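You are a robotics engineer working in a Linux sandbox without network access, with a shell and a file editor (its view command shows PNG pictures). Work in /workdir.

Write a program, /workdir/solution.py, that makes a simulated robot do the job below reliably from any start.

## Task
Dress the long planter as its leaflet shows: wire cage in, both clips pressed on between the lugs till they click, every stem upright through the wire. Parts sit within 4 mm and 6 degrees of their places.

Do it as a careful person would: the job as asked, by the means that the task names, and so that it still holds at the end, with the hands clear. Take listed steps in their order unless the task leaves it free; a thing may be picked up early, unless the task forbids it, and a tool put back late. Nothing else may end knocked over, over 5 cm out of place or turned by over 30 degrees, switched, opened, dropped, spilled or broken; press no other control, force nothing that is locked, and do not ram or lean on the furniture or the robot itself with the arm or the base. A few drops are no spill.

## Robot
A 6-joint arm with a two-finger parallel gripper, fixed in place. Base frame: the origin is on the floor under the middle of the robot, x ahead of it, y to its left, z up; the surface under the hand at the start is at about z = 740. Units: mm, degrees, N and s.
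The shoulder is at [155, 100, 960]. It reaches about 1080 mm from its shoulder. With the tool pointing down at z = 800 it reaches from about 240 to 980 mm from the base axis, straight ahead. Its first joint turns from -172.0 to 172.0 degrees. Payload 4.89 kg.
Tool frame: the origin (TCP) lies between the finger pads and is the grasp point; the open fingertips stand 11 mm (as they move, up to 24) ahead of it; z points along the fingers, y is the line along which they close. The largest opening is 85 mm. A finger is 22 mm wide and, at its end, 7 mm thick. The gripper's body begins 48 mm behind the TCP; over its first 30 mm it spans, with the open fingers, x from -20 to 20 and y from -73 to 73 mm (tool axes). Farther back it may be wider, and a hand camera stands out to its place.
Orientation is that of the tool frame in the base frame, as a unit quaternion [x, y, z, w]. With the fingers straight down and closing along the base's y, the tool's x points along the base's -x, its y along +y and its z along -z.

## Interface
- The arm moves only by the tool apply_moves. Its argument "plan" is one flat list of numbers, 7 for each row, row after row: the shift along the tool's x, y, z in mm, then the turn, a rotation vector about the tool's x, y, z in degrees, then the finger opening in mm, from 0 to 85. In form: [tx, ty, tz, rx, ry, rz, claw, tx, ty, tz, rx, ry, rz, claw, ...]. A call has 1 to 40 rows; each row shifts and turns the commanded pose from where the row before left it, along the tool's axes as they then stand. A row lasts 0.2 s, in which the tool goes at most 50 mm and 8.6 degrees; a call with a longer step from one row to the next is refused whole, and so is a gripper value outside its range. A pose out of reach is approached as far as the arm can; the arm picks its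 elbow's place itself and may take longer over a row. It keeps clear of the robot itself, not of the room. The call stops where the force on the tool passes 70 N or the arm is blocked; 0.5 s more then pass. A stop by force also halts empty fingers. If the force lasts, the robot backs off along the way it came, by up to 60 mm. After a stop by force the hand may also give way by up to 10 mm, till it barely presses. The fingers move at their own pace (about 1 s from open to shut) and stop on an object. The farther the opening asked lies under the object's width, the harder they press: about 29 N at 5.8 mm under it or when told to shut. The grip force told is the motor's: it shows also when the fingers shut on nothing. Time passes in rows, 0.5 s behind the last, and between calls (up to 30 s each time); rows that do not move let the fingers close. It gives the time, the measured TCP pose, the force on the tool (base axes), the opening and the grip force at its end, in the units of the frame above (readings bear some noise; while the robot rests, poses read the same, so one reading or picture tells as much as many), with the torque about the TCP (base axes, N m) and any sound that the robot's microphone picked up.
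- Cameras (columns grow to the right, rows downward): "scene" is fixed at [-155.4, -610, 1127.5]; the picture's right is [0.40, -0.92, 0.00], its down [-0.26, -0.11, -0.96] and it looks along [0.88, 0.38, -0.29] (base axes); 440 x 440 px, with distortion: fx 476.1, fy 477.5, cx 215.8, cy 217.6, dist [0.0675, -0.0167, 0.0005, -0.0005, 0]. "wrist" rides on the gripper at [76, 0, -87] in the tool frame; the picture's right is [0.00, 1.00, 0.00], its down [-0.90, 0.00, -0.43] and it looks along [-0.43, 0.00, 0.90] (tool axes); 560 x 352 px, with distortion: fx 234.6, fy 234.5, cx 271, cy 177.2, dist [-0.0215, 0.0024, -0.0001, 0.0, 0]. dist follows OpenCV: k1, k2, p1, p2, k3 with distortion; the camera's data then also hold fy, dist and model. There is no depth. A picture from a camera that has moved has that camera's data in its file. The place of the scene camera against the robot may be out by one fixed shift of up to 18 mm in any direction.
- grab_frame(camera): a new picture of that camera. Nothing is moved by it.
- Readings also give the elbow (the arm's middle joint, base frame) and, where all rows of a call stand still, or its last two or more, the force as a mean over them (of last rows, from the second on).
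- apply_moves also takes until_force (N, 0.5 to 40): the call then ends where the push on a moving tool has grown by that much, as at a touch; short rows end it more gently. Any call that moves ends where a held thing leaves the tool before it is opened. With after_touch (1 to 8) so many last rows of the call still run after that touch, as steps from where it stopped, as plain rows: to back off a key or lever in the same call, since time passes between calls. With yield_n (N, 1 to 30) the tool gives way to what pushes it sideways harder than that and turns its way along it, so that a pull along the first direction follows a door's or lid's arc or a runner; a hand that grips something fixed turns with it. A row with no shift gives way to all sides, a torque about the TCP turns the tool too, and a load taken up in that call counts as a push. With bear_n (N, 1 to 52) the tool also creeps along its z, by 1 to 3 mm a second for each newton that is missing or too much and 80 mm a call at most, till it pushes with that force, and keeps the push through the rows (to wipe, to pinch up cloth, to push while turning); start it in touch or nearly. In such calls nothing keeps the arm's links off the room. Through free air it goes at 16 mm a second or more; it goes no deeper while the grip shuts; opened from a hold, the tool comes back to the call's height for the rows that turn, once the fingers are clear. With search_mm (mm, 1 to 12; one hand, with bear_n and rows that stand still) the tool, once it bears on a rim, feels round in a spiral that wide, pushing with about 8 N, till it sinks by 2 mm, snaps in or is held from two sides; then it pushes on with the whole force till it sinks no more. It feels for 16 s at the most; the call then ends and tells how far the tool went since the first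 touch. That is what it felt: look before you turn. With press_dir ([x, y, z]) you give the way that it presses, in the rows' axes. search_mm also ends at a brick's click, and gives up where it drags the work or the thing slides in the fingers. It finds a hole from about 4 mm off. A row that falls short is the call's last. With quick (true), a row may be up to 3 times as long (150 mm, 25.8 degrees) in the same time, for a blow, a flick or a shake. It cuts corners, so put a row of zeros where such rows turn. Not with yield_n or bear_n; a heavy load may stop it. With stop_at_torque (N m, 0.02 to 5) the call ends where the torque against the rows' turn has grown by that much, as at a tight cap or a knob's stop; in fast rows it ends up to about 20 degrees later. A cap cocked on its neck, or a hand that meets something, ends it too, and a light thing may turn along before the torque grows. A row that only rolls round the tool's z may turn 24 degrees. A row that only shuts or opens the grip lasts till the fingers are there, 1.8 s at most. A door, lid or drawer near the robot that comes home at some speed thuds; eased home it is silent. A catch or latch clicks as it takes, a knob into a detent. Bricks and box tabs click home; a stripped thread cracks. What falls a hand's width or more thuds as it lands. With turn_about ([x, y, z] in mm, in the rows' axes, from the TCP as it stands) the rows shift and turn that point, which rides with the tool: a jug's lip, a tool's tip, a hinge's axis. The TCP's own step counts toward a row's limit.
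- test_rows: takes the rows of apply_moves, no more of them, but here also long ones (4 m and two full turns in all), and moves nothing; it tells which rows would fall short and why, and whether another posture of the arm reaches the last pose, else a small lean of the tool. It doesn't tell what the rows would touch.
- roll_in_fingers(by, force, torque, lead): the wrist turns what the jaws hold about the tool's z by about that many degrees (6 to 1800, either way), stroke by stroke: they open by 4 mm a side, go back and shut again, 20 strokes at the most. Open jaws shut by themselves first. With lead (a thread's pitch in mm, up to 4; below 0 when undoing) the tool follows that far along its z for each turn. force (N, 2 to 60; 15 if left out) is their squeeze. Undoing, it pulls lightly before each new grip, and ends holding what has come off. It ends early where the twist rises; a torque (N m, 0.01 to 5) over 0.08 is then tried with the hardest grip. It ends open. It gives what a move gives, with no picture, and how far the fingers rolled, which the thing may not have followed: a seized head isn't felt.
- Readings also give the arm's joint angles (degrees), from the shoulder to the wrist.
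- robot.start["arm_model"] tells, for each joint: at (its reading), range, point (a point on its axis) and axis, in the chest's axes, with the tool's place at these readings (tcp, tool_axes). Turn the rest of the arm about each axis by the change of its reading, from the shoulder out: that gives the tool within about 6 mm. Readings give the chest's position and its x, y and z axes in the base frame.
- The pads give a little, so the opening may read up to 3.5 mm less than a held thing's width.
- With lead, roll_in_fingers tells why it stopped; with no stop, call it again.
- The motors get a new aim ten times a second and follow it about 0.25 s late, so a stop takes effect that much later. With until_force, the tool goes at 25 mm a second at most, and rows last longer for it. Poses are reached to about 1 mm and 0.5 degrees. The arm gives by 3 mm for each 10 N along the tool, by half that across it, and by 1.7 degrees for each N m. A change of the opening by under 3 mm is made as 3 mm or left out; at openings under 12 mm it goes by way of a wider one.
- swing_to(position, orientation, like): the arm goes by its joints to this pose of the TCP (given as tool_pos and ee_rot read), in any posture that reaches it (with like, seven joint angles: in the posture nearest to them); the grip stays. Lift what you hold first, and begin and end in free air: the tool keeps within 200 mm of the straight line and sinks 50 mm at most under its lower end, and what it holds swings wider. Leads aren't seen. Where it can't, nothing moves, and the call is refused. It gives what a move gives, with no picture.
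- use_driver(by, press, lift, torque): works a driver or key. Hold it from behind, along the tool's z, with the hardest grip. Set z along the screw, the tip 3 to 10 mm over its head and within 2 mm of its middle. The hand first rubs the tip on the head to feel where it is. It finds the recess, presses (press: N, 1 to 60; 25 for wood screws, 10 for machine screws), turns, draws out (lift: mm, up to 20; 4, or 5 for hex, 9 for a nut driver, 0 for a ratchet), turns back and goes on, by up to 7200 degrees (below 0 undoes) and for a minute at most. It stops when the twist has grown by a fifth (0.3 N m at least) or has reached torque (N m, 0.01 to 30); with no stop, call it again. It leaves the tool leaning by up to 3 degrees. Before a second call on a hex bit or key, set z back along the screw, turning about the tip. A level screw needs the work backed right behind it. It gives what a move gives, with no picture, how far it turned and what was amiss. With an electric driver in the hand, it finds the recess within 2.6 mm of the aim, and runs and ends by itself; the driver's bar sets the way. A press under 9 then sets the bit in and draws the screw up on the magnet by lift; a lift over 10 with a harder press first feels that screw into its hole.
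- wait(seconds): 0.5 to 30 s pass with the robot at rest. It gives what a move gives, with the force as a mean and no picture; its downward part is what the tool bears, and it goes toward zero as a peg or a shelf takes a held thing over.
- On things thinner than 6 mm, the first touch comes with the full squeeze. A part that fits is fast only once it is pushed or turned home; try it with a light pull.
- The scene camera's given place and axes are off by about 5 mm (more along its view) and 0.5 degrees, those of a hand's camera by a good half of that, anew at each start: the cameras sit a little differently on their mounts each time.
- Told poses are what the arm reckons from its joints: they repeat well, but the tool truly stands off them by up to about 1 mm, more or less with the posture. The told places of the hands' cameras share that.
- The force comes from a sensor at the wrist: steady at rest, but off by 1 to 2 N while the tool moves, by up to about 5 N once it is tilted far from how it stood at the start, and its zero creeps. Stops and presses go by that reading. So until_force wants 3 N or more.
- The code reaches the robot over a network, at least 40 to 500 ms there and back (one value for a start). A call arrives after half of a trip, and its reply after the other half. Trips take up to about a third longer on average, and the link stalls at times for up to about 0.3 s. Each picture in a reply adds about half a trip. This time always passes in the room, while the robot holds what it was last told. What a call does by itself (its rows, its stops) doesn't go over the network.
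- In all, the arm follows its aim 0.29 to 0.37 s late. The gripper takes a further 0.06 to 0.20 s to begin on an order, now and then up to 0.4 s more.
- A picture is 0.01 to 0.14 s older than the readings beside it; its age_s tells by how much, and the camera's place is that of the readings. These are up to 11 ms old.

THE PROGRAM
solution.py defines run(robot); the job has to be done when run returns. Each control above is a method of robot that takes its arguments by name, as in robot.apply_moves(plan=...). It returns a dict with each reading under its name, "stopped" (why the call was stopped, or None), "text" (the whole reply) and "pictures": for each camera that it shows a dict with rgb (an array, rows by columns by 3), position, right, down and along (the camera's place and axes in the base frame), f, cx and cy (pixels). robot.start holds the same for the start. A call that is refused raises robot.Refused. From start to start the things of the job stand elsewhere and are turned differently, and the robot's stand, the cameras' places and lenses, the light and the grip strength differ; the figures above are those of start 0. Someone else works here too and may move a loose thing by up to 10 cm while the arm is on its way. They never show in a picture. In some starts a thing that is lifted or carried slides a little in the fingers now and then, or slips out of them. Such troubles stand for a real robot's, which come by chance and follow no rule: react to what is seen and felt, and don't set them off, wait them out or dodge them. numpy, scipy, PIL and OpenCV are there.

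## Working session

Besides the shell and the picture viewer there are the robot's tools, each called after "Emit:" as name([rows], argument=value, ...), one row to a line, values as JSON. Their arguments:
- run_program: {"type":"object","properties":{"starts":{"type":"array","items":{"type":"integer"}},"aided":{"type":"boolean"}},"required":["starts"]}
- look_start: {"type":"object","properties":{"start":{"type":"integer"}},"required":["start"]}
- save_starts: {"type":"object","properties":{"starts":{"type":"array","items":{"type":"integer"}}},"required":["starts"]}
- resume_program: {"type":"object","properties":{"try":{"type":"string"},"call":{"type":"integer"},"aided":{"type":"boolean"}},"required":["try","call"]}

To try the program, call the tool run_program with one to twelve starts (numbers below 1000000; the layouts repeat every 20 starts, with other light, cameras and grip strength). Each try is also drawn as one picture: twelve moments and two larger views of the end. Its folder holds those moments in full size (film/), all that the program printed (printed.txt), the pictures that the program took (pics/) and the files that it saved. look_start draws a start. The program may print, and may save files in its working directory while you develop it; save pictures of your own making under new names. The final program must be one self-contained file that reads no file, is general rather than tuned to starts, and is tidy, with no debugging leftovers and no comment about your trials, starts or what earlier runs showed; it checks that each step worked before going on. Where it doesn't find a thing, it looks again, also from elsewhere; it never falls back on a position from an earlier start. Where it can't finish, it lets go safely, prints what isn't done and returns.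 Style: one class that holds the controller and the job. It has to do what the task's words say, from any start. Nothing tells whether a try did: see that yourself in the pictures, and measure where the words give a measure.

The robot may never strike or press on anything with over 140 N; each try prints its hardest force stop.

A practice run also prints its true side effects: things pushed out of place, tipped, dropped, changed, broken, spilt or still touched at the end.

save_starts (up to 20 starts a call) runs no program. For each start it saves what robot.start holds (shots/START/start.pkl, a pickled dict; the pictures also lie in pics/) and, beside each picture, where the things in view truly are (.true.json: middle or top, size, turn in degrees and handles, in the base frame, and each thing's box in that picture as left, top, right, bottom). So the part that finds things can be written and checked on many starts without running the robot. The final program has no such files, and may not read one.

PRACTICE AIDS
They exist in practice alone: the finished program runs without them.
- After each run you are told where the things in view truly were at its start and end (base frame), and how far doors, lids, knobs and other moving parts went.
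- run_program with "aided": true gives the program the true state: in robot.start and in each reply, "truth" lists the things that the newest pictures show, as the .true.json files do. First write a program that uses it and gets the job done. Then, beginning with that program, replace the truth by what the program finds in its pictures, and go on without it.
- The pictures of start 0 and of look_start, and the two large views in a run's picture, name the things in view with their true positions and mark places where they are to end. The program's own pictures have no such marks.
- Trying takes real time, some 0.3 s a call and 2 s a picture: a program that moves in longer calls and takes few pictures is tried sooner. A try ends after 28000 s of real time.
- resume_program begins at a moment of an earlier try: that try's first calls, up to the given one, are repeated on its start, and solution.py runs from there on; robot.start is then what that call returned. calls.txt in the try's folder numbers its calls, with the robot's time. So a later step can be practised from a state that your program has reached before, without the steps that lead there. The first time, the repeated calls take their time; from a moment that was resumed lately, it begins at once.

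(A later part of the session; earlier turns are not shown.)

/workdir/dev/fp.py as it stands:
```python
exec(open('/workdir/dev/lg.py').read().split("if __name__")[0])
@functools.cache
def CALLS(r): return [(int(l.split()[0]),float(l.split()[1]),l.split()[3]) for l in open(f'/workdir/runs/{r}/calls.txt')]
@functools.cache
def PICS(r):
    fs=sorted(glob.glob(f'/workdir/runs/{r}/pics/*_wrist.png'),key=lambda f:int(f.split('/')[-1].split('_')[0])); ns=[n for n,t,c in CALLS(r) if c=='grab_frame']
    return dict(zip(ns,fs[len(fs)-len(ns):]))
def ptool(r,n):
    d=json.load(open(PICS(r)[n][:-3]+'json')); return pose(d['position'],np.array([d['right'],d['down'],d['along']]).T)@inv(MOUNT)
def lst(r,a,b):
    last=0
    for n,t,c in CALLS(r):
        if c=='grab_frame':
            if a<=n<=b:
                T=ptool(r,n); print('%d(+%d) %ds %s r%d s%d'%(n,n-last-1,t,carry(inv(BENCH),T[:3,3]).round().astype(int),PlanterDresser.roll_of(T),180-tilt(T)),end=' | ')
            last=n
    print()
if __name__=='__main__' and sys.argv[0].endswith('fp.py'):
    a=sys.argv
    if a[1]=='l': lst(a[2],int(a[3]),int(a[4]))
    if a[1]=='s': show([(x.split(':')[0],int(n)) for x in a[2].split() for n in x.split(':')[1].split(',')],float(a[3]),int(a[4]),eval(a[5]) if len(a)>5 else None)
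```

Emit:
run_program(starts=[93,94,95,96,97,98,99,100,101,102], aided=false)

```text
start 93: the program ran to its end; ended at 1267 s after 406 calls; force stops 0; side effects: none; picture: runs/040_start93/film.png
truly, at the start (base frame, mm): long planter middle [612.0, -322.0, 783.0], turned -134.0 degrees; wire cage middle [505.0, -199.0, 790.0], turned -138.0 degrees; tall pink dahlia middle [752.0, -101.0, 845.0], turned -140.0 degrees; tall orange ranunculus middle [793.0, -150.0, 833.0], turned -140.0 degrees; tall orange ranunculus middle [411.0, -470.0, 833.0], turned -136.0 degrees; tall green sprig middle [836.0, -202.0, 845.0], turned -140.0 degrees; tall green sprig middle [458.0, -518.0, 845.0], turned -136.0 degrees; short white ranunculus middle [803.0, -255.0, 819.0], turned -140.0 degrees; short white ranunculus middle [515.0, -489.0, 819.0], turned -136.0 degrees; short white ranunculus middle [766.0, -210.0, 819.0], turned -140.0 degrees; short white ranunculus middle [475.0, -448.0, 819.0], turned -136.0 degrees; short red rose middle [729.0, -165.0, 813.0], turned -140.0 degrees; short red rose middle [434.0, -406.0, 813.0], turned -136.0 degrees; short red rose middle [691.0, -121.0, 813.0], turned -140.0 degrees; short red rose middle [393.0, -364.0, 813.0], turned -136.0 degrees; rim clip middle [659.0, -44.0, 756.0], turned -40.0 degrees
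truly, at the end (base frame, mm): long planter middle [612.0, -322.0, 783.0], turned -134.0 degrees; wire cage middle [613.0, -321.0, 796.0], turned -133.0 degrees; tall pink dahlia middle [608.0, -317.0, 845.0], turned -134.0 degrees; tall orange ranunculus middle [579.0, -351.0, 833.0], turned 7.0 degrees; tall orange ranunculus middle [640.0, -284.0, 833.0], turned 157.0 degrees; tall green sprig middle [549.0, -383.0, 846.0], turned -97.0 degrees; tall green sprig middle [670.0, -255.0, 845.0], turned -180.0 degrees; short white ranunculus middle [629.0, -368.0, 819.0], turned -108.0 degrees; short white ranunculus middle [660.0, -335.0, 819.0], turned -149.0 degrees; short white ranunculus middle [566.0, -308.0, 819.0], turned -2.0 degrees; short white ranunculus middle [597.0, -275.0, 819.0], turned -17.0 degrees; short red rose middle [688.0, -303.0, 813.0], turned 115.0 degrees; short red rose middle [627.0, -243.0, 813.0], turned -162.0 degrees; short red rose middle [598.0, -400.0, 813.0], turned -48.0 degrees; short red rose middle [535.0, -341.0, 813.0], turned -129.0 degrees; rim clip middle [539.0, -397.0, 831.0], turned -134.0 degrees
the red stem at 67.5, -39: the arm fell short of a pose
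The planter is dressed.

start 94: the program ran to its end; ended at 1373 s after 423 calls; force stops 0; side effects: none; picture: runs/040_start94/film.png
truly, at the start (base frame, mm): long planter middle [648.0, -320.0, 783.0], turned -142.0 degrees; wire cage middle [512.0, -204.0, 790.0], turned -134.0 degrees; tall pink dahlia middle [747.0, -71.0, 845.0], turned -138.0 degrees; tall orange ranunculus middle [790.0, -119.0, 833.0], turned -138.0 degrees; tall orange ranunculus middle [456.0, -497.0, 833.0], turned -140.0 degrees; tall green sprig middle [836.0, -170.0, 845.0], turned -138.0 degrees; tall green sprig middle [500.0, -548.0, 845.0], turned -140.0 degrees; short white ranunculus middle [804.0, -223.0, 819.0], turned -138.0 degrees; short white ranunculus middle [558.0, -523.0, 819.0], turned -140.0 degrees; short white ranunculus middle [765.0, -180.0, 819.0], turned -138.0 degrees; short white ranunculus middle [521.0, -479.0, 819.0], turned -140.0 degrees; short red rose middle [727.0, -137.0, 813.0], turned -138.0 degrees; short red rose middle [483.0, -435.0, 813.0], turned -140.0 degrees; short red rose middle [688.0, -94.0, 813.0], turned -138.0 degrees; short red rose middle [445.0, -390.0, 813.0], turned -140.0 degrees; rim clip middle [630.0, -30.0, 756.0], turned -33.0 degrees
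truly, at the end (base frame, mm): long planter middle [648.0, -320.0, 783.0], turned -142.0 degrees; wire cage middle [648.0, -319.0, 796.0], turned -142.0 degrees; tall pink dahlia middle [644.0, -314.0, 845.0], turned -142.0 degrees; tall orange ranunculus middle [680.0, -287.0, 833.0], turned 104.0 degrees; tall orange ranunculus middle [610.0, -343.0, 833.0], turned -13.0 degrees; tall green sprig middle [715.0, -261.0, 845.0], turned 180.0 degrees; tall green sprig middle [576.0, -371.0, 846.0], turned -129.0 degrees; short white ranunculus middle [606.0, -298.0, 819.0], turned -54.0 degrees; short white ranunculus middle [693.0, -339.0, 819.0], turned 82.0 degrees; short white ranunculus middle [658.0, -366.0, 819.0], turned 71.0 degrees; short white ranunculus middle [641.0, -270.0, 819.0], turned -62.0 degrees; short red rose middle [622.0, -395.0, 813.0], turned -53.0 degrees; short red rose middle [568.0, -326.0, 813.0], turned -135.0 degrees; short red rose middle [730.0, -307.0, 813.0], turned 121.0 degrees; short red rose middle [675.0, -243.0, 813.0], turned -155.0 degrees; rim clip middle [565.0, -385.0, 831.0], turned -142.0 degrees
the white stem at -22.5, 39: the arm was stopped: stopped in row 6: the held thing left the tool; the commanded pose is now the measured one
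The planter is dressed.

start 95: the program ran to its end; ended at 1451 s after 500 calls; force stops 0; side effects: none; picture: runs/040_start95/film.png
truly, at the start (base frame, mm): long planter middle [624.0, -302.0, 783.0], turned -130.0 degrees; wire cage middle [518.0, -195.0, 790.0], turned -138.0 degrees; tall pink dahlia middle [734.0, -69.0, 845.0], turned -129.0 degrees; tall orange ranunculus middle [784.0, -109.0, 833.0], turned -129.0 degrees; tall orange ranunculus middle [429.0, -490.0, 833.0], turned -130.0 degrees; tall green sprig middle [837.0, -152.0, 845.0], turned -129.0 degrees; tall green sprig middle [481.0, -533.0, 845.0], turned -130.0 degrees; short white ranunculus middle [814.0, -210.0, 819.0], turned -129.0 degrees; short white ranunculus middle [535.0, -499.0, 819.0], turned -130.0 degrees; short white ranunculus middle [769.0, -174.0, 819.0], turned -129.0 degrees; short white ranunculus middle [490.0, -462.0, 819.0], turned -130.0 degrees; short red rose middle [724.0, -137.0, 813.0], turned -129.0 degrees; short red rose middle [446.0, -424.0, 813.0], turned -130.0 degrees; short red rose middle [679.0, -100.0, 813.0], turned -129.0 degrees; short red rose middle [401.0, -387.0, 813.0], turned -130.0 degrees; rim clip middle [655.0, -17.0, 756.0], turned -52.0 degrees
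truly, at the end (base frame, mm): long planter middle [624.0, -302.0, 783.0], turned -130.0 degrees; wire cage middle [624.0, -301.0, 796.0], turned -130.0 degrees; tall pink dahlia middle [619.0, -297.0, 845.0], turned -128.0 degrees; tall orange ranunculus middle [592.0, -333.0, 833.0], turned 4.0 degrees; tall orange ranunculus middle [649.0, -262.0, 833.0], turned 108.0 degrees; tall green sprig middle [563.0, -363.0, 845.0], turned 24.0 degrees; tall green sprig middle [678.0, -236.0, 845.0], turned -122.0 degrees; short white ranunculus middle [585.0, -292.0, 818.0], turned 3.0 degrees; short white ranunculus middle [643.0, -346.0, 819.0], turned -163.0 degrees; short white ranunculus middle [672.0, -312.0, 819.0], turned -162.0 degrees; short white ranunculus middle [605.0, -256.0, 819.0], turned -34.0 degrees; short red rose middle [697.0, -278.0, 813.0], turned 142.0 degrees; short red rose middle [634.0, -221.0, 813.0], turned -139.0 degrees; short red rose middle [615.0, -377.0, 813.0], turned -21.0 degrees; short red rose middle [547.0, -325.0, 813.0], turned -106.0 degrees; rim clip middle [557.0, -383.0, 831.0], turned -130.0 degrees
The planter is dressed.

start 96: the program ran to its end; ended at 1274 s after 429 calls; force stops 0; side effects: none; picture: runs/040_start96/film.png
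truly, at the start (base frame, mm): long planter middle [634.0, -310.0, 783.0], turned -130.0 degrees; wire cage middle [504.0, -195.0, 790.0], turned -131.0 degrees; tall pink dahlia middle [780.0, -78.0, 845.0], turned -136.0 degrees; tall orange ranunculus middle [824.0, -124.0, 833.0], turned -136.0 degrees; tall orange ranunculus middle [468.0, -529.0, 833.0], turned -134.0 degrees; tall green sprig middle [871.0, -173.0, 845.0], turned -136.0 degrees; tall green sprig middle [517.0, -576.0, 845.0], turned -134.0 degrees; short white ranunculus middle [842.0, -228.0, 819.0], turned -136.0 degrees; short white ranunculus middle [573.0, -545.0, 819.0], turned -134.0 degrees; short white ranunculus middle [802.0, -186.0, 819.0], turned -136.0 degrees; short white ranunculus middle [531.0, -505.0, 819.0], turned -134.0 degrees; short red rose middle [761.0, -144.0, 813.0], turned -136.0 degrees; short red rose middle [489.0, -465.0, 813.0], turned -134.0 degrees; short red rose middle [721.0, -102.0, 813.0], turned -136.0 degrees; short red rose middle [447.0, -425.0, 813.0], turned -134.0 degrees; rim clip middle [638.0, -1.0, 756.0], turned -44.0 degrees
truly, at the end (base frame, mm): long planter middle [634.0, -311.0, 783.0], turned -130.0 degrees; wire cage middle [633.0, -310.0, 796.0], turned -130.0 degrees; tall pink dahlia middle [629.0, -306.0, 845.0], turned -133.0 degrees; tall orange ranunculus middle [600.0, -341.0, 833.0], turned -2.0 degrees; tall orange ranunculus middle [658.0, -271.0, 833.0], turned 178.0 degrees; tall green sprig middle [573.0, -375.0, 846.0], turned -98.0 degrees; tall green sprig middle [687.0, -239.0, 846.0], turned -178.0 degrees; short white ranunculus middle [650.0, -356.0, 819.0], turned 5.0 degrees; short white ranunculus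 middle [681.0, -321.0, 819.0], turned -166.0 degrees; short white ranunculus middle [585.0, -298.0, 819.0], turned 90.0 degrees; short white ranunculus middle [614.0, -265.0, 819.0], turned -62.0 degrees; short red rose middle [706.0, -287.0, 813.0], turned 116.0 degrees; short red rose middle [643.0, -232.0, 813.0], turned -144.0 degrees; short red rose middle [623.0, -390.0, 813.0], turned -38.0 degrees; short red rose middle [556.0, -334.0, 813.0], turned -105.0 degrees; rim clip middle [566.0, -391.0, 831.0], turned -130.0 degrees
the white stem at 22.5, -39: the arm was stopped: stopped in row 7: the held thing left the tool; the commanded pose is now the measured one
The planter is dressed.

start 97: the program ran to its end; ended at 1213 s after 409 calls; force stops 0; side effects: none; picture: runs/040_start97/film.png
truly, at the start (base frame, mm): long planter middle [656.0, -317.0, 783.0], turned -134.0 degrees; wire cage middle [497.0, -195.0, 790.0], turned -135.0 degrees; tall pink dahlia middle [724.0, -42.0, 845.0], turned -138.0 degrees; tall orange ranunculus middle [767.0, -89.0, 833.0], turned -138.0 degrees; tall orange ranunculus middle [423.0, -481.0, 833.0], turned -129.0 degrees; tall green sprig middle [813.0, -140.0, 845.0], turned -138.0 degrees; tall green sprig middle [476.0, -524.0, 845.0], turned -129.0 degrees; short white ranunculus middle [782.0, -193.0, 819.0], turned -138.0 degrees; short white ranunculus middle [529.0, -489.0, 819.0], turned -129.0 degrees; short white ranunculus middle [743.0, -151.0, 819.0], turned -138.0 degrees; short white ranunculus middle [484.0, -452.0, 819.0], turned -129.0 degrees; short red rose middle [704.0, -107.0, 813.0], turned -138.0 degrees; short red rose middle [439.0, -415.0, 813.0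], turned -129.0 degrees; short red rose middle [665.0, -64.0, 813.0], turned -138.0 degrees; short red rose middle [394.0, -379.0, 813.0], turned -129.0 degrees; rim clip middle [629.0, -7.0, 756.0], turned -44.0 degrees
truly, at the end (base frame, mm): long planter middle [656.0, -317.0, 783.0], turned -134.0 degrees; wire cage middle [656.0, -317.0, 796.0], turned -134.0 degrees; tall pink dahlia middle [651.0, -312.0, 845.0], turned -135.0 degrees; tall orange ranunculus middle [621.0, -346.0, 833.0], turned -9.0 degrees; tall orange ranunculus middle [682.0, -280.0, 833.0], turned 121.0 degrees; tall green sprig middle [591.0, -378.0, 846.0], turned -88.0 degrees; tall green sprig middle [715.0, -250.0, 846.0], turned -147.0 degrees; short white ranunculus middle [703.0, -331.0, 819.0], turned -158.0 degrees; short white ranunculus middle [672.0, -363.0, 819.0], turned -135.0 degrees; short white ranunculus middle [641.0, -270.0, 819.0], turned -62.0 degrees; short white ranunculus middle [610.0, -302.0, 819.0], turned 56.0 degrees; short red rose middle [640.0, -395.0, 813.0], turned 57.0 degrees; short red rose middle [671.0, -238.0, 813.0], turned -146.0 degrees; short red rose middle [733.0, -298.0, 813.0], turned 130.0 degrees; short red rose middle [577.0, -336.0, 813.0], turned -118.0 degrees; rim clip middle [583.0, -392.0, 831.0], turned -135.0 degrees
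the red stem at 67.5, -39: the arm fell short of a pose
The planter is dressed.

start 98: the program ran to its end; ended at 3671 s after 1317 calls; force stops 0; side effects: none; picture: runs/040_start98/film.png
truly, at the start (base frame, mm): long planter middle [628.0, -301.0, 783.0], turned -140.0 degrees; wire cage middle [517.0, -204.0, 790.0], turned -136.0 degrees; tall pink dahlia middle [733.0, -53.0, 845.0], turned -135.0 degrees; tall orange ranunculus middle [778.0, -98.0, 833.0], turned -135.0 degrees; tall orange ranunculus middle [471.0, -511.0, 833.0], turned -121.0 degrees; tall green sprig middle [826.0, -147.0, 845.0], turned -135.0 degrees; tall green sprig middle [529.0, -547.0, 845.0], turned -122.0 degrees; short white ranunculus middle [797.0, -202.0, 819.0], turned -136.0 degrees; short white ranunculus middle [577.0, -504.0, 819.0], turned -121.0 degrees; short white ranunculus middle [757.0, -161.0, 819.0], turned -135.0 degrees; short white ranunculus middle [527.0, -474.0, 819.0], turned -121.0 degrees; short red rose middle [716.0, -119.0, 813.0], turned -135.0 degrees; short red rose middle [477.0, -443.0, 813.0], turned -121.0 degrees; short red rose middle [675.0, -78.0, 813.0], turned -135.0 degrees; short red rose middle [428.0, -413.0, 813.0], turned -121.0 degrees; rim clip middle [638.0, -36.0, 756.0], turned -46.0 degrees
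truly, at the end (base frame, mm): long planter middle [628.0, -301.0, 783.0], turned -140.0 degrees; wire cage middle [628.0, -300.0, 796.0], turned -140.0 degrees; tall pink dahlia middle [626.0, -308.0, 844.0], turned -135.0 degrees; tall orange ranunculus middle [662.0, -277.0, 833.0], turned 106.0 degrees; tall orange ranunculus middle [592.0, -336.0, 833.0], turned -43.0 degrees; tall green sprig middle [698.0, -238.0, 846.0], turned -89.0 degrees; tall green sprig middle [557.0, -355.0, 846.0], turned -134.0 degrees; short white ranunculus middle [675.0, -315.0, 818.0], turned -127.0 degrees; short white ranunculus middle [639.0, -348.0, 818.0], turned 82.0 degrees; short white ranunculus middle [625.0, -256.0, 819.0], turned -81.0 degrees; short white ranunculus middle [585.0, -289.0, 819.0], turned 16.0 degrees; short red rose middle [600.0, -377.0, 813.0], turned -14.0 degrees; short red rose middle [683.0, -255.0, 884.0], turned 45.0 degrees; short red rose middle [708.0, -290.0, 813.0], turned 112.0 degrees; short red rose middle [657.0, -223.0, 813.0], turned 119.0 degrees; rim clip middle [548.0, -369.0, 831.0], turned -140.0 degrees
the red stem at -67.5, -39: the stem is not in its cell
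the red stem at -67.5, -39: the arm was stopped: stopped in row 17: the held thing left the tool; the commanded pose is now the measured one
the white stem at -22.5, -39: the fingers missed the stem
Not done: the dahlia stem at 0, 0; the orange stem at -45, 0; the orange stem at 45, 0; the white stem at 22.5, 39; the red stem at -67.5, -39; the red stem at 67.5, -39.

start 99: the program ran to its end; ended at 1237 s after 412 calls; force stops 0; side effects: none; picture: runs/040_start99/film.png
truly, at the start (base frame, mm): long planter middle [618.0, -306.0, 783.0], turned -131.0 degrees; wire cage middle [500.0, -194.0, 790.0], turned -135.0 degrees; tall pink dahlia middle [760.0, -104.0, 845.0], turned -136.0 degrees; tall orange ranunculus middle [804.0, -151.0, 833.0], turned -136.0 degrees; tall orange ranunculus middle [401.0, -467.0, 833.0], turned -132.0 degrees; tall green sprig middle [852.0, -200.0, 845.0], turned -136.0 degrees; tall green sprig middle [451.0, -512.0, 845.0], turned -132.0 degrees; short white ranunculus middle [822.0, -254.0, 819.0], turned -136.0 degrees; short white ranunculus middle [506.0, -479.0, 819.0], turned -132.0 degrees; short white ranunculus middle [782.0, -213.0, 819.0], turned -136.0 degrees; short white ranunculus middle [462.0, -441.0, 819.0], turned -131.0 degrees; short red rose middle [742.0, -170.0, 813.0], turned -136.0 degrees; short red rose middle [419.0, -402.0, 813.0], turned -132.0 degrees; short red rose middle [701.0, -129.0, 813.0], turned -136.0 degrees; short red rose middle [375.0, -364.0, 813.0], turned -132.0 degrees; rim clip middle [685.0, -56.0, 756.0], turned -61.0 degrees
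truly, at the end (base frame, mm): long planter middle [618.0, -306.0, 783.0], turned -131.0 degrees; wire cage middle [618.0, -306.0, 796.0], turned -131.0 degrees; tall pink dahlia middle [613.0, -302.0, 845.0], turned -134.0 degrees; tall orange ranunculus middle [584.0, -336.0, 833.0], turned -2.0 degrees; tall orange ranunculus middle [644.0, -269.0, 833.0], turned 93.0 degrees; tall green sprig middle [556.0, -370.0, 846.0], turned -90.0 degrees; tall green sprig middle [675.0, -236.0, 846.0], turned -91.0 degrees; short white ranunculus middle [666.0, -317.0, 819.0], turned 158.0 degrees; short white ranunculus middle [635.0, -352.0, 819.0], turned -142.0 degrees; short white ranunculus middle [570.0, -294.0, 819.0], turned -3.0 degrees; short white ranunculus middle [600.0, -260.0, 819.0], turned -15.0 degrees; short red rose middle [692.0, -284.0, 813.0], turned 126.0 degrees; short red rose middle [629.0, -226.0, 813.0], turned -137.0 degrees; short red rose middle [607.0, -385.0, 813.0], turned -19.0 degrees; short red rose middle [541.0, -328.0, 813.0], turned -97.0 degrees; rim clip middle [549.0, -385.0, 831.0], turned -131.0 degrees
the red stem at 67.5, -39: the arm fell short of a pose
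The planter is dressed.

start 100: the program ran to its end; ended at 1249 s after 405 calls; force stops 0; side effects: none; picture: runs/040_start100/film.png
truly, at the start (base frame, mm): long planter middle [653.0, -328.0, 783.0], turned -149.0 degrees; wire cage middle [509.0, -209.0, 790.0], turned -135.0 degrees; tall pink dahlia middle [722.0, -40.0, 845.0], turned -136.0 degrees; tall orange ranunculus middle [767.0, -86.0, 833.0], turned -136.0 degrees; tall orange ranunculus middle [429.0, -480.0, 833.0], turned -137.0 degrees; tall green sprig middle [814.0, -135.0, 845.0], turned -136.0 degrees; tall green sprig middle [475.0, -530.0, 845.0], turned -137.0 degrees; short white ranunculus middle [785.0, -189.0, 819.0], turned -136.0 degrees; short white ranunculus middle [533.0, -502.0, 819.0], turned -137.0 degrees; short white ranunculus middle [744.0, -148.0, 819.0], turned -136.0 degrees; short white ranunculus middle [493.0, -460.0, 819.0], turned -137.0 degrees; short red rose middle [704.0, -106.0, 813.0], turned -136.0 degrees; short red rose middle [453.0, -417.0, 813.0], turned -137.0 degrees; short red rose middle [663.0, -64.0, 813.0], turned -136.0 degrees; short red rose middle [413.0, -375.0, 813.0], turned -137.0 degrees; rim clip middle [626.0, -17.0, 756.0], turned -42.0 degrees
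truly, at the end (base frame, mm): long planter middle [653.0, -328.0, 783.0], turned -149.0 degrees; wire cage middle [653.0, -328.0, 796.0], turned -150.0 degrees; tall pink dahlia middle [650.0, -322.0, 845.0], turned -132.0 degrees; tall orange ranunculus middle [690.0, -299.0, 833.0], turned 117.0 degrees; tall orange ranunculus middle [612.0, -346.0, 833.0], turned -69.0 degrees; tall green sprig middle [726.0, -278.0, 845.0], turned 148.0 degrees; tall green sprig middle [574.0, -369.0, 846.0], turned -136.0 degrees; short white ranunculus middle [695.0, -354.0, 819.0], turned 73.0 degrees; short white ranunculus middle [656.0, -376.0, 819.0], turned 74.0 degrees; short white ranunculus middle [650.0, -279.0, 819.0], turned -79.0 degrees; short white ranunculus middle [612.0, -301.0, 819.0], turned 1.0 degrees; short red rose middle [733.0, -331.0, 813.0], turned -150.0 degrees; short red rose middle [573.0, -324.0, 813.0], turned -154.0 degrees; short red rose middle [617.0, -399.0, 813.0], turned -62.0 degrees; short red rose middle [689.0, -256.0, 813.0], turned -167.0 degrees; rim clip middle [563.0, -382.0, 831.0], turned -150.0 degrees
The planter is dressed.

start 101: the program ran to its end; ended at 1329 s after 429 calls; force stops 0; side effects: none; picture: runs/040_start101/film.png
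truly, at the start (base frame, mm): long planter middle [635.0, -335.0, 783.0], turned -127.0 degrees; wire cage middle [516.0, -211.0, 790.0], turned -126.0 degrees; tall pink dahlia middle [726.0, -76.0, 845.0], turned -138.0 degrees; tall orange ranunculus middle [769.0, -124.0, 833.0], turned -138.0 degrees; tall orange ranunculus middle [439.0, -499.0, 833.0], turned -140.0 degrees; tall green sprig middle [815.0, -174.0, 845.0], turned -138.0 degrees; tall green sprig middle [482.0, -551.0, 845.0], turned -140.0 degrees; short white ranunculus middle [783.0, -228.0, 819.0], turned -138.0 degrees; short white ranunculus middle [541.0, -526.0, 819.0], turned -140.0 degrees; short white ranunculus middle [745.0, -185.0, 819.0], turned -138.0 degrees; short white ranunculus middle [504.0, -482.0, 819.0], turned -140.0 degrees; short red rose middle [706.0, -141.0, 813.0], turned -138.0 degrees; short red rose middle [467.0, -437.0, 813.0], turned -140.0 degrees; short red rose middle [667.0, -98.0, 813.0], turned -138.0 degrees; short red rose middle [429.0, -393.0, 813.0], turned -140.0 degrees; rim clip middle [646.0, -34.0, 756.0], turned -32.0 degrees
truly, at the end (base frame, mm): long planter middle [635.0, -335.0, 783.0], turned -127.0 degrees; wire cage middle [636.0, -334.0, 796.0], turned -127.0 degrees; tall pink dahlia middle [631.0, -330.0, 845.0], turned -133.0 degrees; tall orange ranunculus middle [605.0, -367.0, 833.0], turned 9.0 degrees; tall orange ranunculus middle [659.0, -296.0, 833.0], turned 109.0 degrees; tall green sprig middle [578.0, -402.0, 845.0], turned -90.0 degrees; tall green sprig middle [687.0, -260.0, 846.0], turned -134.0 degrees; short white ranunculus middle [656.0, -379.0, 819.0], turned -133.0 degrees; short white ranunculus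 middle [684.0, -343.0, 819.0], turned -154.0 degrees; short white ranunculus middle [589.0, -325.0, 819.0], turned -22.0 degrees; short white ranunculus middle [615.0, -290.0, 819.0], turned -13.0 degrees; short red rose middle [630.0, -414.0, 813.0], turned 58.0 degrees; short red rose middle [642.0, -254.0, 813.0], turned -144.0 degrees; short red rose middle [711.0, -306.0, 813.0], turned 130.0 degrees; short red rose middle [560.0, -362.0, 813.0], turned -130.0 degrees; rim clip middle [572.0, -419.0, 831.0], turned -127.0 degrees
the white stem at 22.5, 39: the arm was stopped: stopped in row 6: the held thing left the tool; the commanded pose is now the measured one
The planter is dressed.

start 102: the program ran to its end; ended at 1316 s after 397 calls; force stops 0; side effects: none; picture: runs/040_start102/film.png
truly, at the start (base frame, mm): long planter middle [652.0, -310.0, 783.0], turned -135.0 degrees; wire cage middle [522.0, -217.0, 790.0], turned -145.0 degrees; tall pink dahlia middle [781.0, -99.0, 845.0], turned -136.0 degrees; tall orange ranunculus middle [826.0, -145.0, 833.0], turned -136.0 degrees; tall orange ranunculus middle [502.0, -540.0, 833.0], turned -122.0 degrees; tall green sprig middle [874.0, -193.0, 845.0], turned -136.0 degrees; tall green sprig middle [560.0, -576.0, 845.0], turned -122.0 degrees; short white ranunculus middle [845.0, -248.0, 819.0], turned -136.0 degrees; short white ranunculus middle [608.0, -535.0, 819.0], turned -122.0 degrees; short white ranunculus middle [804.0, -207.0, 819.0], turned -135.0 degrees; short white ranunculus middle [559.0, -504.0, 819.0], turned -122.0 degrees; short red rose middle [763.0, -165.0, 813.0], turned -136.0 degrees; short red rose middle [510.0, -472.0, 813.0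], turned -122.0 degrees; short red rose middle [723.0, -124.0, 813.0], turned -136.0 degrees; short red rose middle [461.0, -441.0, 813.0], turned -122.0 degrees; rim clip middle [638.0, -19.0, 756.0], turned -43.0 degrees
truly, at the end (base frame, mm): long planter middle [652.0, -310.0, 783.0], turned -135.0 degrees; wire cage middle [651.0, -309.0, 796.0], turned -135.0 degrees; tall pink dahlia middle [647.0, -305.0, 845.0], turned -138.0 degrees; tall orange ranunculus middle [616.0, -338.0, 833.0], turned -39.0 degrees; tall orange ranunculus middle [679.0, -274.0, 833.0], turned 110.0 degrees; tall green sprig middle [586.0, -371.0, 846.0], turned -102.0 degrees; tall green sprig middle [712.0, -243.0, 846.0], turned -151.0 degrees; short white ranunculus middle [667.0, -356.0, 819.0], turned 10.0 degrees; short white ranunculus middle [697.0, -325.0, 819.0], turned -166.0 degrees; short white ranunculus middle [605.0, -295.0, 819.0], turned -22.0 degrees; short white ranunculus middle [636.0, -263.0, 819.0], turned -42.0 degrees; short red rose middle [730.0, -291.0, 813.0], turned 130.0 degrees; short red rose middle [668.0, -231.0, 813.0], turned -130.0 degrees; short red rose middle [635.0, -388.0, 813.0], turned -22.0 degrees; short red rose middle [573.0, -327.0, 813.0], turned -102.0 degrees; rim clip middle [578.0, -384.0, 831.0], turned -135.0 degrees
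The planter is dressed.
```

View /workdir/runs/040_start98/film.png

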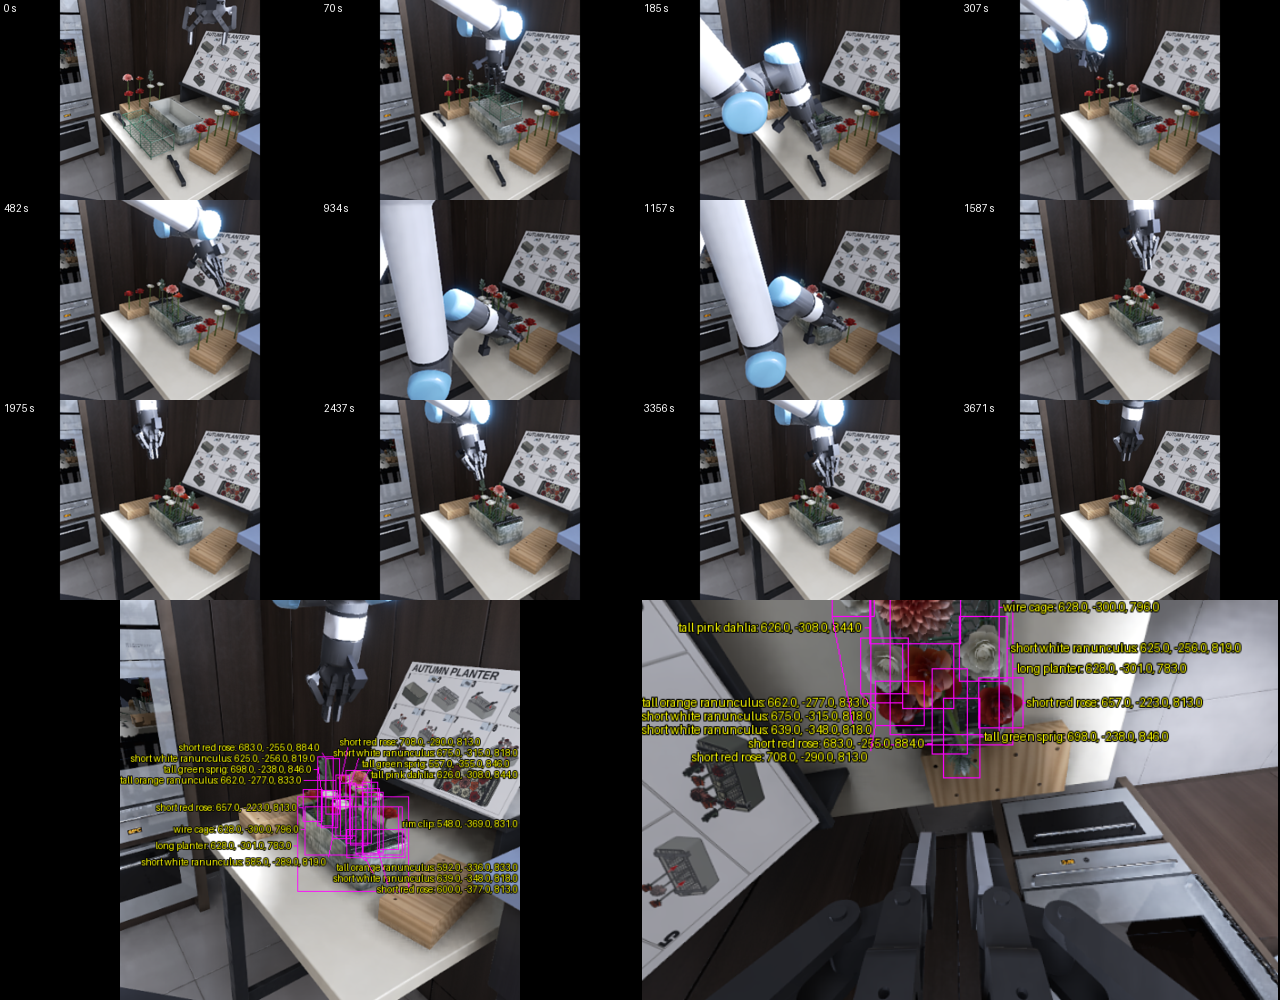

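```bash
cd /workdir; python3 dev/fp.py l 040_start98 300 470; echo; python3 dev/fp.py l 040_start93 320 406
```

```text
301(+1) 847s [672 181 991] r74 s32 | 303(+1) 857s [518 352 991] r44 s32 | 305(+1) 862s [517 493 990] r-44 s31 | 312(+6) 885s [698 139 952] r124 s68 | 319(+6) 905s [645 117 991] r45 s19 | 321(+1) 908s [574 194 991] r-15 s32 | 323(+1) 917s [522  84 990] r-44 s32 | 325(+1) 921s [522 -60 990] r44 s32 | 332(+6) 944s [589 308 950] r-8 s62 | 339(+6) 966s [649 360 991] r-119 s19 | 342(+2) 976s [702 219 991] r135 s32 | 344(+1) 984s [599 367 990] r-75 s19 | 346(+1) 989s [511 245 990] r30 s32 | 348(+1) 994s [610 324 989] r-74 s8 | 350(+1) 1002s [608 344 990] r-79 s15 | 352(+1) 1006s [683 305 990] r0 s19 | 354(+1) 1008s [557 305 991] r0 s21 | 356(+1) 1012s [608 265 990] r79 s16 | 358(+1) 1029s [ 591  496 1071] r-79 s10 | 360(+1) 1032s [ 627  408 1080] r-25 s9 | 362(+1) 1035s [ 534  386 1071] r24 s10 | 364(+1) 1038s [ 595  368 1076] r80 s6 | 366(+1) 1050s [598 320 990] r-79 s15 | 368(+1) 1053s [664 307 990] r0 s19 | 370(+1) 1056s [574 306 990] r0 s21 | 372(+1) 1059s [598 293 990] r80 s16 | 374(+1) 1076s [ 591  296 1071] r-79 s10 | 376(+1) 1079s [ 628  209 1080] r-25 s8 | 378(+1) 1082s [ 534  187 1072] r25 s10 | 380(+1) 1085s [ 595  168 1077] r80 s6 | 382(+1) 1098s [ 603  182 1009] r-80 s15 | 384(+1) 1101s [663 179 992] r0 s18 | 386(+1) 1104s [ 591  180 1009] r0 s20 | 388(+1) 1107s [ 602  177 1010] r79 s16 | 390(+1) 1123s [ 591   97 1071] r-80 s10 | 392(+1) 1126s [ 627    9 1080] r-25 s8 | 394(+1) 1129s [ 534  -13 1071] r25 s10 | 396(+1) 1132s [ 595  -31 1077] r79 s6 | 398(+1) 1143s [579 -46 991] r44 s32 | 400(+1) 1147s [579  96 990] r-44 s32 | 407(+6) 1169s [588 307 953] r-4 s63 | 409(+1) 1174s [ 709  234 1028] r0 s14 | 411(+1) 1180s [591 310 950] r-18 s62 | 418(+6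) 1202s [516 249 850] r-44 s36 | 424(+5) 1214s [619 343 990] r-79 s15 | 426(+1) 1217s [694 303 991] r0 s19 | 428(+1) 1220s [568 304 990] r0 s21 | 430(+1) 1223s [619 264 990] r79 s16 | 432(+1) 1241s [ 591  297 1071] r-79 s10 | 434(+1) 1244s [ 627  208 1080] r-25 s9 | 436(+1) 1247s [ 534  187 1071] r24 s11 | 438(+1) 1250s [ 595  168 1077] r80 s6 | 440(+1) 1262s [609 334 989] r-79 s16 | 442(+1) 1266s [682 302 990] r0 s19 | 444(+1) 1268s [566 301 990] r0 s21 | 446(+1) 1272s [610 269 990] r80 s16 | 448(+1) 1287s [ 609  179 1003] r-79 s15 | 450(+1) 1291s [670 176 991] r0 s19 | 452(+1) 1293s [ 598  176 1002] r0 s20 | 454(+1) 1297s [ 609  173 1003] r79 s15 | 456(+1) 1313s [740 215 990] r-80 s15 | 458(+1) 1316s [805 204 990] r0 s19 | 460(+1) 1319s [718 203 990] r0 s20 | 462(+1) 1322s [740 191 990] r80 s15 | 464(+1) 1336s [ 590  496 1071] r-79 s11 | 466(+1) 1339s [ 628  408 1080] r-25 s9 | 468(+1) 1342s [ 533  386 1071] r25 s10 | 470(+1) 1345s [ 595  368 1077] r79 s6 | 

325(+6) 1009s [651  79 990] r119 s19 | 328(+2) 1019s [704 222 989] r-134 s32 | 330(+1) 1029s [523  90 990] r-45 s31 | 332(+1) 1034s [522 -53 990] r44 s32 | 339(+6) 1057s [588 284 948] r-19 s72 | 346(+6) 1079s [647 328 990] r-120 s20 | 349(+2) 1089s [700 186 990] r134 s32 | 351(+1) 1098s [565 205 989] r0 s32 | 353(+1) 1103s [677 292 991] r-104 s32 | 355(+1) 1115s [588  92 990] r44 s32 | 357(+1) 1119s [725  91 990] r134 s32 | 359(+1) 1130s [585 319 991] r-44 s31 | 361(+1) 1135s [722 319 990] r-134 s32 | 363(+1) 1142s [685 217 990] r-104 s32 | 365(+1) 1147s [557 143 991] r-15 s32 | 367(+1) 1152s [599 295 990] r0 s20 | 369(+1) 1157s [681 193 990] r105 s32 | 371(+1) 1162s [675  75 990] r74 s32 | 373(+1) 1165s [596 154 991] r15 s31 | 375(+1) 1172s [696 103 990] r134 s32 | 378(+2) 1182s [695 260 990] r-134 s32 | 380(+1)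 1188s [673 337 991] r-75 s31 | 382(+1) 1193s [594 200 990] r14 s31 | 384(+1) 1201s [695 148 990] r135 s32 | 387(+2) 1211s [695 305 990] r-135 s31 | 389(+1) 1218s [672 256 989] r-75 s31 | 391(+1) 1222s [639 139 990] r0 s19 | 393(+1) 1227s [583 241 990] r15 s31 | 395(+1) 1231s [667 328 989] r-60 s20 | 397(+1) 1237s [705 221 990] r-135 s31 | 400(+2) 1247s [665  90 990] r135 s20 | 402(+1) 1252s [701 186 990] r134 s32 | 405(+2) 1263s [648 327 991] r-119 s20 | 
```

```bash
cd /workdir; python3 dev/fp.py s "040_start98:332,339,346,350,354,407,411,418,424" 0.8 3; sed -n '326,339p;401,424p' runs/040_start98/calls.txt | tr '\n' ';'
```

```text
326 927.2 s apply_moves;327 931.2 s apply_moves;328 933.9 s apply_moves;329 935.2 s apply_moves;330 937.4 s apply_moves;331 944.4 s apply_moves;332 944.5 s grab_frame;333 953.5 s apply_moves;334 954.7 s apply_moves;335 956.8 s apply_moves;336 957.9 s apply_moves;337 960.9 s apply_moves;338 966.3 s apply_moves;339 966.4 s grab_frame;401 1153.0 s apply_moves;402 1157.0 s apply_moves;403 1159.7 s apply_moves;404 1161.0 s apply_moves;405 1163.2 s apply_moves;406 1169.6 s apply_moves;407 1169.7 s grab_frame;408 1174.0 s apply_moves;409 1174.0 s grab_frame;410 1180.7 s apply_moves;411 1180.8 s grab_frame;412 1185.7 s apply_moves;413 1187.5 s apply_moves;414 1190.9 s apply_moves;415 1197.3 s apply_moves;416 1201.2 s apply_moves;417 1202.5 s apply_moves;418 1202.6 s grab_frame;419 1207.5 s apply_moves;420 1208.7 s apply_moves;421 1210.2 s apply_moves;422 1211.2 s apply_moves;423 1214.1 s apply_moves;424 1214.2 s grab_frame;
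```

View /workdir/v/a.png

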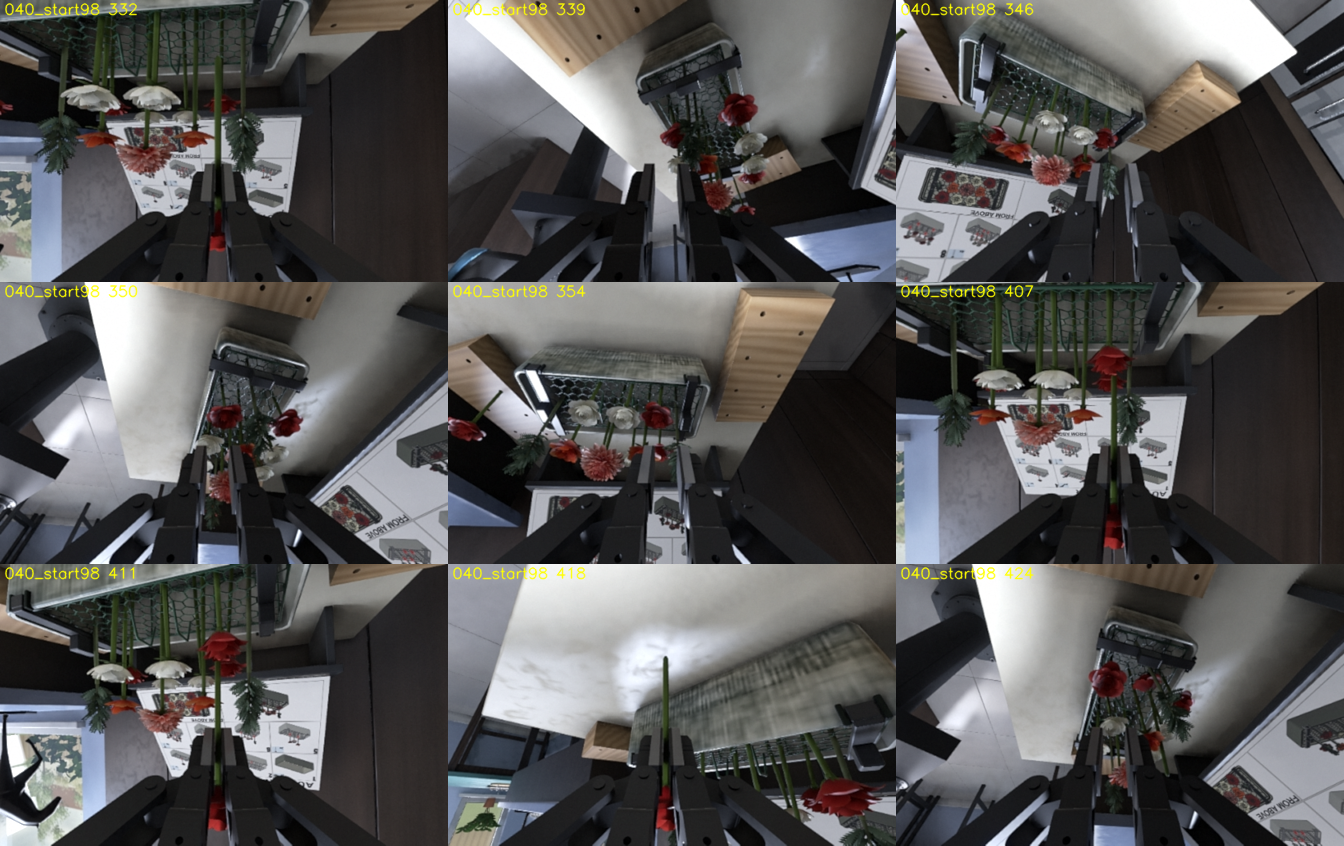

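```bash
cd /workdir; cat src/30_camera.py; python3 dev/fp.py l 040_start98 1 30; python3 dev/fp.py l 040_start93 1 324 | tr '|' '\n' | awk '{split($1,a,"[(+)]"); if (a[3]>2) print}' | tr '\n' '|'
```

```text
    # ------------------------------------------------------------------ pictures

    def make_view(self, picture):
        """A wrist picture with its camera's told pose; rows that the fingers may hide are left out."""
        left, _, right = np.linalg.svd(np.array([picture["right"], picture["down"], picture["along"]]).T)
        return SimpleNamespace(
            log=np.log(picture["rgb"].astype(np.float32) + 12), told=pose(picture["position"], left @ right),
            focal=np.array([picture["f"], picture["fy"]]), centre=np.array([picture["cx"], picture["cy"]]),
            dist=picture["dist"], last_row=picture["cy"] + 0.13 * picture["fy"], layers={})

    def camera(self, view):
        return view.told @ self.mount_error

    def project(self, view, points):
        """Pixels of points in the base frame, and the pixels per mm at each of them."""
        local = carry(inv(self.camera(view)), points)
        depth = np.maximum(local[..., 2:], 1.0)
        xy = np.clip(local[..., :2] / depth, -2, 2)
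        r2 = (xy ** 2).sum(-1, keepdims=True)
        pixels = xy * (1 + view.dist[0] * r2 + view.dist[1] * r2 ** 2) * view.focal + view.centre
        return pixels, view.focal[0] / depth

    @staticmethod
    def in_sight(view, pixels):
        """From 0 outside the picture or behind the fingers to 1 well within it."""
        x, y = pixels[..., 0], pixels[..., 1]
        return np.clip(np.min([x, y, view.log.shape[1] - 1 - x, view.last_row - y], 0) / 6, 0, 1)

    def seen_mean(self, view, points, values, weights=1.0):
        """The mean of the values at those points that are in sight. It shrinks if they are few."""
        weights = weights * self.in_sight(view, self.project(view, points)[0])
        return (values * weights).sum(-1) / np.maximum(weights.sum(-1), 0.3 * weights.shape[-1])

    @staticmethod
    def sample(view, layer, blur, pixels):
        if (layer, blur) not in view.layers:
            smooth = cv2.GaussianBlur(LAYERS[layer](*np.moveaxis(view.log, 2, 0)), (0, 0), blur)
            view.layers[layer, blur] = cv2.resize(smooth, None, fx=3, fy=3, interpolation=cv2.INTER_CUBIC)
        index = np.moveaxis(pixels[..., ::-1], -1, 0) * 3 + 1
        return ndimage.map_coordinates(view.layers[layer, blur], index, order=1, mode="nearest")

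    def across(self, view, layer, blur, points, tangents, reach):
        """A layer's values on lines and `reach` pixels to their left and right, as seen from above."""
        pixels = self.project(view, points)[0]
        way = self.project(view, points + tangents)[0] - pixels
        side = way[..., ::-1] * (1, -1) / (np.linalg.norm(way, axis=-1, keepdims=True) + 1e-9) * reach
        return self.sample(view, layer, blur, np.stack([pixels + side, pixels, pixels - side]))

    @staticmethod
    def climb(score, steps, rounds=30):
        """The numbers near zero at which the score is highest; `steps` gives their sizes."""
        axes = np.diag(np.asarray(steps, float))

        def slope(x):
            return np.array([score(x @ axes - 0.2 * axis) - score(x @ axes + 0.2 * axis) for axis in axes]) / 0.4

        best = optimize.minimize(lambda x: -score(x @ axes), np.zeros(len(axes)), jac=slope, method="SLSQP",
                                 bounds=[(-15, 15)] * len(axes), options={"maxiter": rounds, "ftol": 1e-3})
        return best.x @ axes

    def search_outline(self, view, part, count=4):
        """The best places for a part on the bench, by the rectangle of its top, as (score, pose) pairs."""
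        cell, reach, size, half = 2.0, 3, 200, part.half
        grid = np.dstack([*np.mgrid[-size:size + 1, -size:size + 1] * cell, np.zeros((2 * size + 1,) * 2)])
        middle = BENCH @ flat(np.mean(BENCH_X), np.mean(BENCH_Y), BENCH_Z + part.top)
        pixels = self.project(view, carry(middle, grid))[0]
        plan = np.float32([self.sample(view, part.layer, 0.8, pixels), self.in_sight(view, pixels),
                           self.on_bench(carry(middle, grid))]).transpose(1, 2, 0)
        found = []
        for yaw in range(0, 180, 3):
            turned = cv2.warpAffine(plan, cv2.getRotationMatrix2D((size, size), -yaw, 1), plan.shape[:2])
            top, seen, allowed = turned.transpose(2, 0, 1)
            sides = []
            for axis in (0, 1):
                for sign in (1, -1):
                    inner, outer = np.roll(top, sign * reach, axis), np.roll(top, -sign * reach, axis)
                    rating = part.contrast(inner, top, outer) * seen
                    rating = ndimage.uniform_filter1d(rating, round(1.8 * half[1 - axis] / cell), 1 - axis)
                    sides.append(np.roll(rating, -sign * round(half[axis] / cell), axis))
            ends, flanks = sides[0] + sides[1], sides[2] + sides[3] + 2 * np.minimum(sides[2], sides[3])
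            score = (ends + flanks) / 6 * allowed
            for _ in range(count):
                row, column = np.unravel_index(score.argmax(), score.shape)
                found.append((score[row, column], middle @ flat(0, 0, -part.top, yaw) @ pose(grid[row, column])))
                cv2.circle(score, (int(column), int(row)), round(half[0] / cell), 0, -1)
        best = []
        for score, frame in sorted(found, key=lambda item: -item[0]):
            if all(np.linalg.norm((frame - other)[:3, 3]) > half[0] for _, other in best):
                best.append((score, frame))
        return best[:count]

    @staticmethod
    def on_bench(points):
        x, y, _ = np.moveaxis(carry(inv(BENCH), points), -1, 0)
        return (x > BENCH_X[0]) & (x < BENCH_X[1]) & (y > BENCH_Y[0]) & (y < BENCH_Y[1])

    def snap(self):
        return self.make_view(self.robot.grab_frame(camera="wrist")["pictures"]["wrist"])

    def viewpoint(self, target, yaw, slant, distance=200.0):
        """A tool pose from which the camera, facing `yaw`, sees the target `slant` off the vertical."""
        ray = heading(yaw) * np.sin(np.radians(slant)) - UP * np.cos(np.radians(slant))
        tool = pointing_down((0, 0, 0), yaw, slant - 14)
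        tool = shifted(tool, target - ray * distance - carry(tool, CAMERA_AT))
        return shifted(tool, ray / ray[2] * (self.raised(tool) - tool)[2, 3])

    def look(self, target, yaw, slant, distance=200.0):
        self.travel(self.lifted(self.viewpoint(target, yaw, slant, distance), 0))
        return self.snap()

    def overviews(self):
        """Pictures of the whole bench, each from elsewhere."""
        middle = carry(BENCH, (np.mean(BENCH_X) - 20, np.mean(BENCH_Y), BENCH_Z))
        for yaw, slant in ((0, 12), (0, 25), (35, 12), (-35, 12)):
            yield self.look(middle, BENCH_HEADING + yaw, slant, 560)

2(+1) 2s [ 570  219 1198] r0 s1 | 4(+1) 5s [556 224 979] r0 s14 | 6(+1) 7s [621 223 981] r0 s33 | 8(+1) 12s [504 199 977] r-90 s4 | 10(+1) 16s [433 224 979] r0 s26 | 12(+1) 20s [504 247 977] r89 s3 | 14(+1) 37s [ 570  219 1198] r0 s1 | 16(+1) 40s [706 232 978] r0 s13 | 18(+1) 44s [ 570  219 1198] r0 s1 | 20(+1) 48s [558 222 978] r0 s13 | 22(+1) 50s [508 222 921] r0 s0 | 26(+3) 60s [655 234 955] r-4 s0 | 
 26(+3) 64s [659 205 955] r1 s0 | 34(+7) 86s [712 205 984] r0 s14 | 59(+3) 163s [661 105 881] r-88 s19 | 67(+7) 182s [711 204 988] r0 s14 | 77(+3) 208s [657 303 881] r91 s19 | 85(+7) 227s [711 206 988] r0 s14 | 96(+6) 261s [642 205 989] r0 s44 | 102(+5) 279s [576 160 991] r29 s32 | 115(+6) 323s [672 137 984] r128 s48 | 121(+5) 343s [586  92 990] r45 s32 | 134(+6) 384s [653 273 975] r-69 s38 | 141(+6) 404s [584 317 990] r-44 s32 | 154(+6) 445s [645 109 983] r18 s44 | 160(+5) 464s [582 189 990] r-45 s32 | 173(+6) 503s [655 312 982] r-51 s34 | 180(+6) 525s [561 242 991] r29 s32 | 193(+6) 568s [711 169 962] r129 s45 | 199(+5) 590s [594 184 991] r0 s31 | 212(+6) 636s [595 159 963] r44 s62 | 219(+6) 658s [696 102 990] r134 s32 | 233(+6) 708s [711 245 962] r-128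 s47 | 240(+6) 727s [674 336 990] r-75 s31 | 253(+6) 769s [591 242 960] r-33 s53 | 260(+6) 792s [694 304 990] r-134 s32 | 274(+6) 844s [703 121 955] r94 s54 | 280(+5) 864s [584 139 990] r0 s32 | 293(+6) 906s [704 297 951] r-99 s69 | 299(+5) 925s [656 319 992] r-44 s20 | 309(+3) 959s [465 -52 990] r45 s32 | 318(+6) 986s [591 133 953] r6 s55 |
```

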